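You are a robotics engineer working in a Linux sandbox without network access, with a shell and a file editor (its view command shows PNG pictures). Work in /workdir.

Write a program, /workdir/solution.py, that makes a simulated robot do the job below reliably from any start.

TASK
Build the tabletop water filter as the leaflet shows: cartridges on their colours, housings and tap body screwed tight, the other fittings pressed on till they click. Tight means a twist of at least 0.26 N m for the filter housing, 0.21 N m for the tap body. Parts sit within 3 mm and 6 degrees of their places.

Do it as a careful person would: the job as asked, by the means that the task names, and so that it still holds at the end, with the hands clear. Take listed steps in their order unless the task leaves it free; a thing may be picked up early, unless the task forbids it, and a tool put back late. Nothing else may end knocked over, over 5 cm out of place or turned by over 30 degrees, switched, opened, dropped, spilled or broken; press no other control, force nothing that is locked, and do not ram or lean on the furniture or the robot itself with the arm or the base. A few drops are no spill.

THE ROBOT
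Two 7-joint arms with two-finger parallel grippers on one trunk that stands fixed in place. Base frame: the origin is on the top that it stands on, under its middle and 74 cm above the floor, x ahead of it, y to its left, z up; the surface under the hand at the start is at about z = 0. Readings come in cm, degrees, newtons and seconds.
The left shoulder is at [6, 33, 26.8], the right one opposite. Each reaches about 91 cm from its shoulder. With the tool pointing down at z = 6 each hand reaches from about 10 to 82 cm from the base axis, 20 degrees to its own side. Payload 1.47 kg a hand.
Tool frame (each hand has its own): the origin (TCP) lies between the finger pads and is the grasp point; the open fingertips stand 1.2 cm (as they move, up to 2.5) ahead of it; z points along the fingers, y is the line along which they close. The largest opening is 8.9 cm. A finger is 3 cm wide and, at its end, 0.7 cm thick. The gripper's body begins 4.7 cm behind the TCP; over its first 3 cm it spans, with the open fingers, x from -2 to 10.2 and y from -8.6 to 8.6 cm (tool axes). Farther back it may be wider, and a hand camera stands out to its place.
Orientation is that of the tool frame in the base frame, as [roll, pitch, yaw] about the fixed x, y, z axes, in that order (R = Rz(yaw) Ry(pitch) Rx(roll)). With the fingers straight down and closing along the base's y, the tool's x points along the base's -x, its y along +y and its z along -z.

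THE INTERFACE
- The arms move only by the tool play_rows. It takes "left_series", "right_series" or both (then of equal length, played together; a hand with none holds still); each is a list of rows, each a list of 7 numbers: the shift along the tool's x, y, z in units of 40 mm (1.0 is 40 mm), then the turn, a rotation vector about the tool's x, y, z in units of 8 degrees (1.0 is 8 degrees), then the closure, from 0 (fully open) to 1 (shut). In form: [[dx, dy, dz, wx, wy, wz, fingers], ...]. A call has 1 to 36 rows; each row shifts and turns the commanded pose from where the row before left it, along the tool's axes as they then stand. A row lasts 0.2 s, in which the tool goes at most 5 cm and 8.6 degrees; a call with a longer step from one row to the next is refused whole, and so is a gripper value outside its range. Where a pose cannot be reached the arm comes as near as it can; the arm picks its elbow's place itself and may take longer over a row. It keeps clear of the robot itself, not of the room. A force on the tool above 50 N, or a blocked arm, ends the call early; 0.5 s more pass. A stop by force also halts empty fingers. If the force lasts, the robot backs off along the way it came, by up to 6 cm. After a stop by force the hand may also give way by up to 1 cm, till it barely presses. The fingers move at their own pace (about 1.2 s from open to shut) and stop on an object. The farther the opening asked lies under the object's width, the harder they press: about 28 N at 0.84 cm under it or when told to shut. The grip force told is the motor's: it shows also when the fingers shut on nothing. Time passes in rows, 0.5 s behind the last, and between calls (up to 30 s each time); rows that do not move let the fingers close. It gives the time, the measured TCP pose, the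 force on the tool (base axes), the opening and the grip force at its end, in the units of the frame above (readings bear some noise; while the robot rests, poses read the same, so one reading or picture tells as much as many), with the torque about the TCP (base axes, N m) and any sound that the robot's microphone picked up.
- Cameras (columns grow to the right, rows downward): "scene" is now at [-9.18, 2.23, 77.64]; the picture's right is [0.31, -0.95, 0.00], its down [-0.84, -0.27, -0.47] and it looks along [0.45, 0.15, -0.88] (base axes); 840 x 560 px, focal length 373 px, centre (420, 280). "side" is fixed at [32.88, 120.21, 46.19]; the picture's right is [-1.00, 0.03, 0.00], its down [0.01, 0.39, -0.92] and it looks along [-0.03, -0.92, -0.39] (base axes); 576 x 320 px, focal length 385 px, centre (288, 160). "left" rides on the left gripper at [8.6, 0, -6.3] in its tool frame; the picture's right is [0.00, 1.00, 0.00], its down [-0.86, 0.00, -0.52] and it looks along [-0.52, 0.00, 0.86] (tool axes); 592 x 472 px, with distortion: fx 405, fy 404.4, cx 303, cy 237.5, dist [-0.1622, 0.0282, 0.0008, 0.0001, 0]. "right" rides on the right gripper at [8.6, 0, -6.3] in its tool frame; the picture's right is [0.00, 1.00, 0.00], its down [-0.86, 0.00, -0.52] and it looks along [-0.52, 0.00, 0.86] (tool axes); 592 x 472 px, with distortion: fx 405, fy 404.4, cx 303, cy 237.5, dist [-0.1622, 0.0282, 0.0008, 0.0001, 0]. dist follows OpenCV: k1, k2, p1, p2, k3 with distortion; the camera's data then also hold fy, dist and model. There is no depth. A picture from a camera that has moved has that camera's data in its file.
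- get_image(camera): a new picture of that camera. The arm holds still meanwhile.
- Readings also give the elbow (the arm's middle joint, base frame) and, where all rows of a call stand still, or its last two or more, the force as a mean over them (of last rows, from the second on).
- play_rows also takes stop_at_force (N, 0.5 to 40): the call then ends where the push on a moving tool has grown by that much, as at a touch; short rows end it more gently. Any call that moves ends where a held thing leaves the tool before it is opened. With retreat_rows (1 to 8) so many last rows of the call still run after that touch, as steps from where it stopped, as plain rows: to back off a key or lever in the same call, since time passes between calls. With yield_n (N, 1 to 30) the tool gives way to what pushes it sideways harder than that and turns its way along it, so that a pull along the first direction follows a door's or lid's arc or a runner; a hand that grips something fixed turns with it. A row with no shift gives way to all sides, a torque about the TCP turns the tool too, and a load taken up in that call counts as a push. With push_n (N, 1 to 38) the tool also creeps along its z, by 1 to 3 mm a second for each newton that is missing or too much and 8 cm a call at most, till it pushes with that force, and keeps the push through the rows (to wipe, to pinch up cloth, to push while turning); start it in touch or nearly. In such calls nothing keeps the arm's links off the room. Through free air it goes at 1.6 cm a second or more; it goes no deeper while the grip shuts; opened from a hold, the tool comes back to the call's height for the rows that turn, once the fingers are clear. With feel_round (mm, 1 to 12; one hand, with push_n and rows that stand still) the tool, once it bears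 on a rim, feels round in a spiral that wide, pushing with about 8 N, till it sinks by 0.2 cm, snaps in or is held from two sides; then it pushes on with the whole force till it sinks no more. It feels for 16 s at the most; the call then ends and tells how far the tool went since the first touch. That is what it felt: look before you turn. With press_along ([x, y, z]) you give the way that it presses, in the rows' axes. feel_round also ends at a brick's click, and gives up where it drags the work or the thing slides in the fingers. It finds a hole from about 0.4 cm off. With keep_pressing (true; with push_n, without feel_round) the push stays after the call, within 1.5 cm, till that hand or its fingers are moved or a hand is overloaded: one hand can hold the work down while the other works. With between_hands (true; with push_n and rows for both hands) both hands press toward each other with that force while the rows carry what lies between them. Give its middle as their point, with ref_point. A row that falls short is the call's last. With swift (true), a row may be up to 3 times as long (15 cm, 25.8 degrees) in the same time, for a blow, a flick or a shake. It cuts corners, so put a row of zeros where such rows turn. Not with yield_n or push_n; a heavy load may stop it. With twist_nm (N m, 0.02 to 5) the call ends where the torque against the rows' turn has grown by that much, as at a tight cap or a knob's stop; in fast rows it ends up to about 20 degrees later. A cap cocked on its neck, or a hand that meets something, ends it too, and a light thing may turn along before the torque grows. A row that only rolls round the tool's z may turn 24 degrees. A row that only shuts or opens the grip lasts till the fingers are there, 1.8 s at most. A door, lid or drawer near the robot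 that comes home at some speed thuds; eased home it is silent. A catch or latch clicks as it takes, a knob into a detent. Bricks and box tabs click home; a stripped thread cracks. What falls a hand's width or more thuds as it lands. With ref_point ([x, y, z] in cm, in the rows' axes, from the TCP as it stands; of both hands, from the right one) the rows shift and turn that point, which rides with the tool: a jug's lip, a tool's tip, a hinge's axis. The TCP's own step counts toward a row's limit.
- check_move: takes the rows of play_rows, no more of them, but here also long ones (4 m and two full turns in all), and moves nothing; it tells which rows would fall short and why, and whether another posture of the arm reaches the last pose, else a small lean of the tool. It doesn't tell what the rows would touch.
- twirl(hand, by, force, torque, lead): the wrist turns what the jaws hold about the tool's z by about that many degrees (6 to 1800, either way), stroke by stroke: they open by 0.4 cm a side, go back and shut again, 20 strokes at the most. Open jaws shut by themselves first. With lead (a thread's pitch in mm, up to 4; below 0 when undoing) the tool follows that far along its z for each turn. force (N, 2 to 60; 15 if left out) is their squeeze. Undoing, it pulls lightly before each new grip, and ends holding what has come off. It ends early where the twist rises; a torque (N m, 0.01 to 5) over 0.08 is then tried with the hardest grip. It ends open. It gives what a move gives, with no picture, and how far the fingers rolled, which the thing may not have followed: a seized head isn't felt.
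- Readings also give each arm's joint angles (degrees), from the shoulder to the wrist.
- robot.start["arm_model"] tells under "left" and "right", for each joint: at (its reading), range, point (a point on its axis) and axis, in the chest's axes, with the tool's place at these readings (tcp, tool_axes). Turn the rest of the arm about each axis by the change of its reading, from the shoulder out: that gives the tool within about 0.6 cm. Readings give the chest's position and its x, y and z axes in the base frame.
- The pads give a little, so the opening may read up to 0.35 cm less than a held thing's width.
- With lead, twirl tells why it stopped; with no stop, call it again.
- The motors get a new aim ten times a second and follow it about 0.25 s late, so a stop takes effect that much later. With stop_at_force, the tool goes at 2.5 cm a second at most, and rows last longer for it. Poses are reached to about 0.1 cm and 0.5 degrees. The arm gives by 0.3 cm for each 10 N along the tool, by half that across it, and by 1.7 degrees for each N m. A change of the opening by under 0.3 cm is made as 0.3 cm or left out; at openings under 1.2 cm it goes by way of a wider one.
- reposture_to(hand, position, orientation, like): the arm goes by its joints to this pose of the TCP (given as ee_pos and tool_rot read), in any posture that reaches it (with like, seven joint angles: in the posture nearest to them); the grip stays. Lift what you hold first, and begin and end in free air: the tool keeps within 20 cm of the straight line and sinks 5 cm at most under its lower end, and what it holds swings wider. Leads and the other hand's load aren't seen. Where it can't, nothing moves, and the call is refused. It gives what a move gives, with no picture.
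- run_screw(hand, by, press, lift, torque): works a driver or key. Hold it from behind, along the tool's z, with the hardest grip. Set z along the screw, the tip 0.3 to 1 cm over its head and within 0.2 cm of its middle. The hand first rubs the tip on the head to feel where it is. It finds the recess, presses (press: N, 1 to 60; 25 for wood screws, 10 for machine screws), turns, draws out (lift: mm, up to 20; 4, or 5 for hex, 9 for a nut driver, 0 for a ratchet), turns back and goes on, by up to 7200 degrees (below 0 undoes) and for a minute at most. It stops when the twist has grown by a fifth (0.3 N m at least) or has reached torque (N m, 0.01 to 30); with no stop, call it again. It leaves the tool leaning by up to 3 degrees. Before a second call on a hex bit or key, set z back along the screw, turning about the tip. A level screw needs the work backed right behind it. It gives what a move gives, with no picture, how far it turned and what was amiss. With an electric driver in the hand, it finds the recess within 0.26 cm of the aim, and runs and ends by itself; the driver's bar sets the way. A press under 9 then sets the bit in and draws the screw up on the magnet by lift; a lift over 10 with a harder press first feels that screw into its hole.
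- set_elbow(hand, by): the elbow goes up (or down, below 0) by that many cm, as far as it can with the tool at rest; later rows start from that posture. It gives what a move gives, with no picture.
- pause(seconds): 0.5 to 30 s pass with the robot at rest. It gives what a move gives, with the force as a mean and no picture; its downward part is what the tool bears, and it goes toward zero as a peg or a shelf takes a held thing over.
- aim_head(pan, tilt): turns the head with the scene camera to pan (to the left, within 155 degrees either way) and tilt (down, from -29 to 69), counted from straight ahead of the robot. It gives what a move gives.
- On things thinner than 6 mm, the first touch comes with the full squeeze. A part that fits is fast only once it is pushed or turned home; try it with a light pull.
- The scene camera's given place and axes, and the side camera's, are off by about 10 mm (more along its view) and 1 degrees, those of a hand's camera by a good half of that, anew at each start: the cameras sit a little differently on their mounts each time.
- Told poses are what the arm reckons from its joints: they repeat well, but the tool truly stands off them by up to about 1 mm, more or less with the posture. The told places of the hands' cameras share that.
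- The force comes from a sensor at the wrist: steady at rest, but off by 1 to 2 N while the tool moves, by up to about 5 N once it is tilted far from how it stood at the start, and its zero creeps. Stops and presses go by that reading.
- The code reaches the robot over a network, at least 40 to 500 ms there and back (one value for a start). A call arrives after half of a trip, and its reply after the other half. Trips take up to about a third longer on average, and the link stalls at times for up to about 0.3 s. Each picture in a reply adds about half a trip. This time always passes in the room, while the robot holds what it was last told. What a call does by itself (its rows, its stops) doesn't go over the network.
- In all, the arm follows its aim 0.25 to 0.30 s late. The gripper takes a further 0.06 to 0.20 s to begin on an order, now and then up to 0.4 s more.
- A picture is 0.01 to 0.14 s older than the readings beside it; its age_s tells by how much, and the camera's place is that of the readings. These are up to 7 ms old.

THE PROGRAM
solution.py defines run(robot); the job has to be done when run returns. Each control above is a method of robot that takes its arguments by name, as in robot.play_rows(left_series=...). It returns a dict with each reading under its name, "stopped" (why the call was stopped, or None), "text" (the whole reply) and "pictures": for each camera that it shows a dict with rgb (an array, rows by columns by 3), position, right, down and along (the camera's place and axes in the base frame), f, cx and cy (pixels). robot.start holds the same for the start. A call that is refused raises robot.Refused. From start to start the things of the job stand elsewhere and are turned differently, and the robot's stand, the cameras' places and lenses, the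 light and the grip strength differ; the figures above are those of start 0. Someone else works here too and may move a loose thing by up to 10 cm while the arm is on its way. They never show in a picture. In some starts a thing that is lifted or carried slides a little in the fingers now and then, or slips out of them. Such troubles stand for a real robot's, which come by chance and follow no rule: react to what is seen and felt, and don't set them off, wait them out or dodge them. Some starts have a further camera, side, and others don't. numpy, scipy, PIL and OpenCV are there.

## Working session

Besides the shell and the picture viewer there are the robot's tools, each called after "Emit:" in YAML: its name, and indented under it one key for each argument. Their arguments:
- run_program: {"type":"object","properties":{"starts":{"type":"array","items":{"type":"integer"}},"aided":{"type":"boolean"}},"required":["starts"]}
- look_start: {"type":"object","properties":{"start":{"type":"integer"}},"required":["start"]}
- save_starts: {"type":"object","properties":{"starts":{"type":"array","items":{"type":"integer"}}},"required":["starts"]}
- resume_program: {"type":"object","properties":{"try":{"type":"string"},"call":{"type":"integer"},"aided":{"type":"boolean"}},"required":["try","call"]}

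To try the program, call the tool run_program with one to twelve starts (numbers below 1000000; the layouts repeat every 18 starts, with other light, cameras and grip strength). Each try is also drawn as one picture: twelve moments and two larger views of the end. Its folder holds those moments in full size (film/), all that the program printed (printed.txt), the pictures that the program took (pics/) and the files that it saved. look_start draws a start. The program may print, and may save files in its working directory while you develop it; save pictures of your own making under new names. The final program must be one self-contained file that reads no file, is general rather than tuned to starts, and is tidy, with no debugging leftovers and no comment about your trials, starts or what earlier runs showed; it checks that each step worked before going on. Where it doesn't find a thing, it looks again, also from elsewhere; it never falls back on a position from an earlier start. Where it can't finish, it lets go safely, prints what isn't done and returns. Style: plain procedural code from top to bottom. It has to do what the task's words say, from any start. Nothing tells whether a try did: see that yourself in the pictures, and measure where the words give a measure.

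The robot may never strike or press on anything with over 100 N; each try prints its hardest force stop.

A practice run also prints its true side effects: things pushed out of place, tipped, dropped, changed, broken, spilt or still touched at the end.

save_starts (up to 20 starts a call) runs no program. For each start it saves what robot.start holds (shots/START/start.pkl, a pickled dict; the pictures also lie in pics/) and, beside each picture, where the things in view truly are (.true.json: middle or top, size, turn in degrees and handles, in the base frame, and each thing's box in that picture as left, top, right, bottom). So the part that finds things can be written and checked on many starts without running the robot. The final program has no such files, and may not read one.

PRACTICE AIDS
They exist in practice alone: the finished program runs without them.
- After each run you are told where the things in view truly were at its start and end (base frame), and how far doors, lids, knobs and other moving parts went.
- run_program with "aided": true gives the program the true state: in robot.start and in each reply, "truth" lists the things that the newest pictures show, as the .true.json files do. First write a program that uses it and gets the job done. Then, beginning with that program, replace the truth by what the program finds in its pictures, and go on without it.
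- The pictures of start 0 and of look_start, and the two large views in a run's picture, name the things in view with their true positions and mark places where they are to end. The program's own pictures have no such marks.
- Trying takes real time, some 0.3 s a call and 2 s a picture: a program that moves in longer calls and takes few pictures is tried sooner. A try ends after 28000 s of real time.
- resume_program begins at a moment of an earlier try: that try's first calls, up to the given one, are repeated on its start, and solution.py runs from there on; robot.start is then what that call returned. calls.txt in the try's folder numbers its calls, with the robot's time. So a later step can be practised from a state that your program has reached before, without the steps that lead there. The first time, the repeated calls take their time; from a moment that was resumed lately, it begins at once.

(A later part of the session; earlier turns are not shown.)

View /workdir/v/a.jpg

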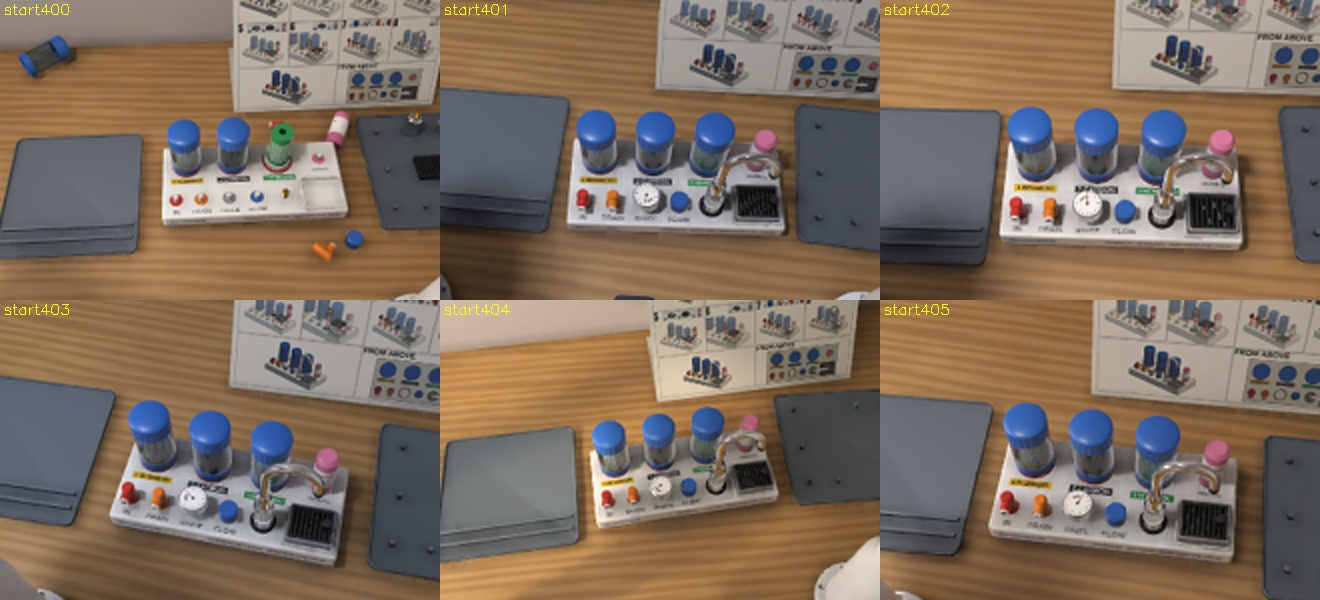

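View /workdir/runs/025_start400/film.png

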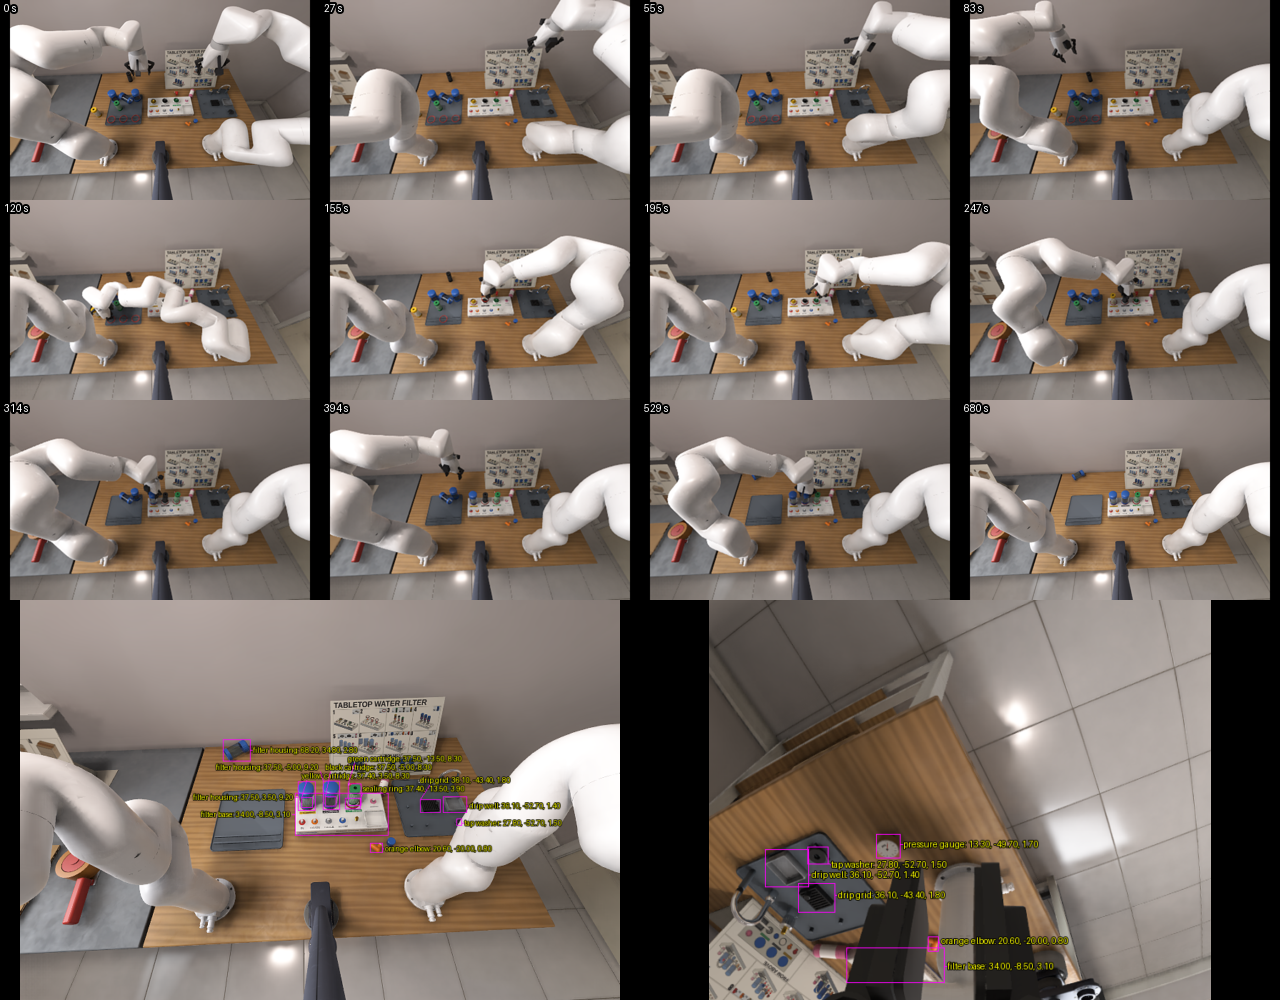

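```bash
cd /workdir; ls; wc -l src/*; cat src/30_move.py
```

```text
__pycache__
build.py
c6.pkl
cal1.pkl
cal1.py
cl.sh
core.py
dev.py
dv.py
e1.py
e10.py
e11.py
e12.py
e2.py
e200.py
e201.py
e202.py
e203.py
e204.py
e205.py
e206.py
e207.py
e3.py
e4.py
e5.py
e6.py
e7.py
e8.py
e9.py
ed.py
fake.py
final_a.py
final_b.py
fv.py
kin0.py
lg.py
lib0.py
m1.pkl
m1.py
m10.py
m11.py
m2.pkl
m2.py
m3.py
m4.py
m5.py
m6.py
m7.py
m8.py
m9.pkl
m9.py
mkw.py
mont.py
o_310.txt
o_312.txt
o_315.txt
o_318.txt
o_319.txt
o_322.txt
o_a.txt
o_b.txt
ortho.py
ov.py
p322.pkl
pics
runs
s306.pkl
s307.pkl
s308.pkl
s309.pkl
s310.pkl
s311.pkl
s312.pkl
s315.pkl
s318.pkl
s319.pkl
s320.pkl
s322.pkl
shots
smp_drip_grid.pkl
smp_drip_well.pkl
smp_flow_knob.pkl
smp_gauge.pkl
smp_spout.pkl
smp_tap_body.pkl
smp_tap_washer.pkl
solution.py
src
src_c10
src_c11
src_c12
src_c13
src_c14
src_c15
src_c15pre
src_c16
src_c17
src_c18
src_c3
src_c6
src_c7
src_c8
src_c9
start0
t1.py
t10.py
t100.py
t101.py
t102.py
t103.py
t104.py
t105.py
t106.py
t107.py
t108.py
t109.py
t11.py
t110.py
t111.py
t112.py
t113.py
t12.py
t120.py
t121.py
t122.py
t123.py
t124.py
t125.py
t126.py
t13.py
t14.py
t15.py
t16.py
t17.py
t18.py
t19.py
t2.py
t20.py
t21.py
t22.py
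t23.py
t24.py
t25.py
t26.py
t27.py
t28.py
t29.py
t3.py
t30.py
t31.py
t32.py
t33.py
t34.py
t35.py
t36.py
t37.py
t38.py
t39.py
t4.py
t40.py
t41.py
t42.py
t43.py
t44.py
t45.py
t46.py
t47.py
t48.py
t49.py
t5.py
t50.py
t51.py
t52.py
t53.py
t54.py
t55.py
t56.py
t57.py
t58.py
t59.py
t6.py
t60.py
t61.py
t62.py
t63.py
t64.py
t65.py
t66.py
t67.py
t68.py
t69.py
t7.py
t70.py
t71.py
t72.py
t73.py
t74.py
t75.py
t76.py
t77.py
t78.py
t79.py
t8.py
t80.py
t81.py
t82.py
t83.py
t84.py
t85.py
t86.py
t87.py
t88.py
t89.py
t9.py
t90.py
t91.py
t92.py
t93.py
t94.py
t95.py
t96.py
u.py
v
vis0.py
w
wood.pkl
x
   106 src/10_head.py
   161 src/20_arm.py
   304 src/30_move.py
   158 src/40_shapes.py
   271 src/50_see.py
   233 src/60_find.py
   134 src/65_room.py
   373 src/70_plan.py
   156 src/75_survey.py
   435 src/80_handle.py
   151 src/90_job.py
  2482 total

# ---------------------------------------------------------------- moving

CELL, MAP_CORNER, MAP_SHAPE = 0.25, np.array([-60.0, -120.0]), (640, 960)
TRAVEL_HEIGHT = 12.5  # what travels stays above every loose thing
ROLL_LIMIT = 165  # of the last joint
PARKS = (115, 160)  # bearings at which an idle arm's shoulder bulges away from the middle of the table


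def cells(points):
    index = ((points[..., :2] - MAP_CORNER) / CELL).astype(int)
    return np.clip(index[..., 0], 0, MAP_SHAPE[0] - 1), np.clip(index[..., 1], 0, MAP_SHAPE[1] - 1)


def widened(heights, margin):
    size = 2 * int(round(margin / CELL)) + 1
    return cv2.dilate(heights, cv2.getStructuringElement(cv2.MORPH_ELLIPSE, (size, size)))


def headroom(heights, points):
    """How far the points stay above the height map at the least (over the last axis of a stack)."""
    return (points[..., 2] - heights[cells(points)]).min(axis=-1)


def polar(hand, pose):
    """A pose as bearing and distance from the shoulder, height, lean (two numbers) and yaw, both from the bearing."""
    offset = pose[:3, 3] - S[hand]["points"][1]
    local = turn(UP, -bearing(offset)) @ pose
    lean = np.cross(-UP, local[:3, 2])
    angle = np.degrees(np.arctan2(np.linalg.norm(lean), -local[2, 2]))
    lean *= angle / max(np.linalg.norm(lean), 1e-9)
    yaw = bearing((nudged(np.eye(4), np.r_[0, 0, 0, -lean]) @ local)[:3, 0])
    return np.array([bearing(offset), np.hypot(*offset[:2]), pose[2, 3], lean[0], lean[1], yaw])


def from_polar(hand, values):
    around, distance, height, lean_x, lean_y, yaw = values
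    x, y, _ = S[hand]["points"][1] + distance * heading(around)
    return nudged(placed(x, y, height, around), (0, 0, 0, lean_x, lean_y, 0)) @ pointing_down((0, 0, 0), yaw)


def rows_apart(start, goal, step=4.9):
    return max(np.linalg.norm((goal - start)[:3, 3]) / step, np.linalg.norm(turn_vector(inverse(start) @ goal)) / 8.4)


def line(start, goal, step=4.9):
    """Poses on the straight way to the goal, a row apart."""
    way, rotation = goal[:3, 3] - start[:3, 3], turn_vector(inverse(start) @ goal)
    count = int(rows_apart(start, goal, step)) + 1
    return [shift(*(way * k / count)) @ nudged(start, np.r_[0, 0, 0, rotation * k / count])
            for k in range(1, count + 1)]


def through(start, corners):
    """Poses on the straight ways from corner to corner, a row apart."""
    poses = [start]
    for corner in corners:
        if np.abs(corner - poses[-1]).max() > 1e-3:
            poses += line(poses[-1], corner)
    return poses[1:]


def roll_sense(hand):
    """1 where the last joint turns the tool about its z, -1 where against it."""
    return np.sign(S[hand]["axes"][6] @ S[hand]["rest"][:3, 2])


def lean(pose):
    return np.degrees(np.arccos(np.clip(-pose[2, 2], -1, 1)))


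def posture(hand, pose):
    """The joint angles that put the tool at the pose with the elbow up, or None."""
    angles, place = np.array([0, 0, 0, 100.0, 0, 80, 0]), polar(hand, pose)
    if place[1] > 84:
        return None
    home = polar(hand, forward(hand, angles)[0])
    angles[0] = np.sign(S[hand]["axes"][0][2]) * wrap(place[0] - home[0])
    angles[6] = roll_sense(hand) * home[5]
    for part in (0.5, 1):
        angles = solve(hand, angles, from_polar(hand, [place[0], *(home + part * (place - home))[1:5], 0]), 12)
        if angles is None:
            return None
    angles[6] = wrap(angles[6] + turn_vector(inverse(forward(hand, angles)[0]) @ pose)[2] * roll_sense(hand))
    return angles if abs(angles[6]) < ROLL_LIMIT else None


def is_clear(hand, angles, points, others, room):
    """Whether the arm keeps off its joints' ends, the rest of the robot and the room."""
    if angles is None or joint_margin(hand, angles) < 6:
        return False
    apart, balls = self_gap(hand, angles, points[::3], others)
    return apart > S["margin"][0] and headroom(room["widest"], balls[12:, :3] - balls[12:, 3:] * UP) > 0.5


def follow(hand, angles, poses, points, others, room):
    """The joint angles after rows through the poses, or None where the arm cannot go or would touch something."""
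    for pose in poses:
        angles = None if angles is None else solve(hand, angles, pose)
        if not is_clear(hand, angles, points, others, room):
            return None
    return angles


def rest_of_robot(hand):
    return np.vstack([MAST, standing_balls(OTHER[hand], joints(OTHER[hand]))])


def lacking_height(pose, points, room, floor):
    """How far the tool has to be raised to be above the floor and well above all that is under it."""
    skin = carry(pose, points)
    return max(2.2 - headroom(room["wide"], skin), floor - skin[:, 2].min())


def exits(pose, points, room, extra):
    """The ways from a pose to the height of travel, as corners: straight up, or first back along a leaning tool."""
    ways = [[pose]]
    for lift in sorted({max(1.5 - headroom(room["roomy"], carry(pose, points)), 0), 0}, reverse=True):
        back = line(raised(pose, lift), raised(pose, lift) @ shift(0, 0, -11), 1)
        if lean(pose) > 10 and all(headroom(room["roomy"], carry(spot, points)) > 0.5 for spot in back):
            ways.append([pose, raised(pose, lift), back[-1]])
    return [way + [raised(way[-1], max(lacking_height(way[-1], points, room, TRAVEL_HEIGHT) + extra, 0))] for way in ways]


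def sweep(stops, step):
    """Joint angles on the even way from stop to stop, at most step apart."""
    weights = (1, 1, 1, 1, 1, 1, 0.4)
    return [angles for first, last in pairwise(stops)
            for angles in np.linspace(first, last, int(np.abs((last - first) * weights).max() / step) + 2)[1:]]


def swings(hand, first, last):
    """The ways between two postures, as stops. With a load, those come first that keep it over the table."""
    def overhang(stops):
        spots = np.array([forward(hand, angles)[0][:3, 3] for angles in sweep(stops, 10)])
        return np.maximum(on_ground(S["beyond"], spots) + 12, 0).sum() // 12

    ways = [first, last], [first, np.r_[first[0], last[1:]], last], [first, np.r_[last[0], first[1:]], last]
    return ways if S[hand]["load"] is None else sorted(ways, key=overhang)


def route(hand, start, angles, goal, points, room, others):
    """A free way to the goal: poses up, stops in joint angles, poses down, and the angles at its end; or None."""
    if np.linalg.norm((goal - start)[:2, 3]) < 6 and np.linalg.norm(turn_vector(inverse(start) @ goal)) < 35:
        level = line(raised(start, max(goal[2, 3] - start[2, 3], 0)), raised(goal, max(start[2, 3] - goal[2, 3], 0)), 1)
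        lift = max(0.8 - min(headroom(room["near"], carry(pose, points)) for pose in level), 0)
        poses = through(start, [raised(start, level[0][2, 3] + lift - start[2, 3]), raised(level[-1], lift), goal])
        end = follow(hand, angles, poses, points, others, room)
        if end is not None:
            return poses, [], [], end
    for extra in (0.5, 5, 12):
        for out, into in product(exits(start, points, room, extra), exits(goal, points, room, extra)):
            up, down = through(start, out), through(into[-1], into[::-1])
            first, last = follow(hand, angles, up, points, others, room), posture(hand, into[-1])
            end = follow(hand, last, down, points, others, room)
            if first is None or end is None:
                continue
            for stops in swings(hand, first, last):
                if all(lacking_height(forward(hand, angles)[0], points, room, TRAVEL_HEIGHT) < 0.7
                       and is_clear(hand, angles, points, others, room) for angles in sweep(stops, 6)):
                    return up, stops, down, end
    return None


def command(name, **arguments):
    """Calls one of the robot's controls and keeps its readings."""
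    try:
        S["reading"], S["fine"] = getattr(S["robot"], name)(**arguments), {}
    except S["robot"].Refused as refusal:
        raise Trouble("a move was refused: %s" % refusal) from None
    S["heard"] += str(S["reading"].get("heard") or "")
    if "left the tool" in (S["reading"].get("stopped") or ""):
        raise Lost("it has slipped out of the fingers")
    return S["reading"]


def rows_through(start, poses, width):
    rows = []
    for pose in poses:
        step = inverse(start) @ pose
        closure = np.clip(1 - width / FULL_OPEN, 0, 1)
        rows.append([float(value) for value in (*step[:3, 3] / 4, *turn_vector(step) / 8, closure)])
        start = pose
    return rows


def play(hand, poses, **options):
    """Takes the tool through the poses; returns why it stopped early, or None."""
    for first in range(0, len(poses), 34):
        part = poses[first:first + 34]
        part = line(tool(hand), part[0], 4.98) + part[1:]
        reply = command("play_rows", **{hand + "_series": rows_through(tool(hand), part, S[hand]["grip"])}, **options)
        if reply["stopped"]:
            return reply["stopped"]
    return None


def check_free(hand, stopped):
    """Checks that a move through free air has met nothing; the robot also stops by itself short of its own body."""
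    if stopped and "near" not in stopped:
        S["bumps"] += 1
        raise (Halt if S["bumps"] > 2 else Trouble)("the %s arm has met something" % hand)


def go(hand, poses):
    """Takes the tool through the poses in free air; returns whether it got to the last."""
    if poses:
        check_free(hand, play(hand, poses + poses[-1:]))
    return not poses or np.linalg.norm(tool(hand)[:3, 3] - poses[-1][:3, 3]) < 0.6


def swing(hand, angles, halvings=3):
    """Takes the arm by its joints to the angles, in shorter swings if a long one is refused; returns whether it could."""
    pose = forward(hand, angles)[0]
    rotation = Rotation.from_matrix(pose[:3, :3]).as_euler("xyz", degrees=True)
    try:
        reply = command("reposture_to", hand=hand, position=pose[:3, 3].tolist(), orientation=rotation.tolist(),
                        like=angles.tolist())
    except Trouble:
        return halvings > 0 and all(swing(hand, stop, halvings - 1) for stop in ((joints(hand) + angles) / 2, angles))
    check_free(hand, reply["stopped"])
    return not reply["stopped"]


def tool_points(hand):
    return hand_points(max(S[hand]["grip"], opening(hand)), S[hand]["load"])


def free_way(hand, goal, margins):
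    """A route from where the arm is, with the first of the margins that allows one."""
    for S["margin"] in margins:
        way = route(hand, tool(hand), joints(hand), goal, tool_points(hand), S["room"], rest_of_robot(hand))
        if way:
            return way
    return None


def park_pose(hand):
    return from_polar(hand, [SIDE[hand] * S["park"], 42, 44, 0, 0, 0])


def choose_park(around):
    S["park"] = around
    for hand in HANDS:
        S[hand]["parked"] = posture(hand, park_pose(hand))


def back_off(hand):
    """Moves the tool a little, the way that takes the arm farthest from the rest of the robot."""
    start, points, others, options = tool(hand), tool_points(hand), rest_of_robot(hand), []
    for *step, roll in product((-2.5, 0, 2.5), (-2.5, 0, 2.5), (0, 2.5), (-25, 0, 25)):
        poses = line(start, shift(*step) @ start @ turn(UP, roll), 1)
        angles = solve(hand, joints(hand), poses[-1], 12)
        if (angles is not None and joint_margin(hand, angles) > 6
                and all(headroom(S["room"]["near"], carry(pose, points)) > 0.3 for pose in poses)):
            options.append((self_gap(hand, angles, points, others)[0], poses))
    if options:
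        play(hand, max(options, key=lambda option: option[0])[1], stop_at_force=8)


def drive(hand, up, stops, down, end):
    """Follows a route, in rows if the posture stays good that way, or else by joints; returns whether it got through."""
    corners = [tool(hand)] + up
    for pose, beyond in pairwise(forward(hand, angles)[0] for angles in sweep(stops, 1)):
        corners += [pose] if rows_apart(corners[-1], beyond) > 1 else []
    poses = through(tool(hand), corners + [forward(hand, last)[0] for last in stops[-1:]] + down)
    by_rows = follow(hand, joints(hand), poses, tool_points(hand), rest_of_robot(hand), S["room"])
    if not stops or by_rows is not None and np.abs(by_rows - end).max() < 20:
        return go(hand, poses)
    return go(hand, up) and all(swing(hand, angles) for angles in sweep(stops, 80)) and go(hand, down)


def travel(hand, goal, detour=True):
    """Takes the tool to the goal through free air; out of a tight spot it backs off first, or goes by way of its park."""
    for attempt in range(4):
        way = free_way(hand, goal, MARGINS + (LAST_MARGIN,) * (attempt > 1))
        if way and drive(hand, *way):
            return
        note("no way" if not way else "fell short", hand, attempt, said())
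        if detour and attempt == 1:
            park(hand)
        elif detour and attempt > 1 and not way:
            break
        else:
            back_off(hand)
    raise Trouble("there is no free way for the %s hand" % hand)


def is_parked(hand):
    return np.linalg.norm(tool(hand)[:3, 3] - park_pose(hand)[:3, 3]) < 2


def park(hand):
    """Takes the arm out of the way."""
    if not is_parked(hand):
        travel(hand, park_pose(hand), False)


def make_room(hand):
    """Parks the other arm; a hand that is close to that arm's shoulder is taken away first."""
    if not is_parked(OTHER[hand]) and np.linalg.norm((tool(hand)[:3, 3] - S[OTHER[hand]]["points"][1])[:2]) < 35:
        with suppress(Trouble):
            park(hand)
    park(OTHER[hand])
```

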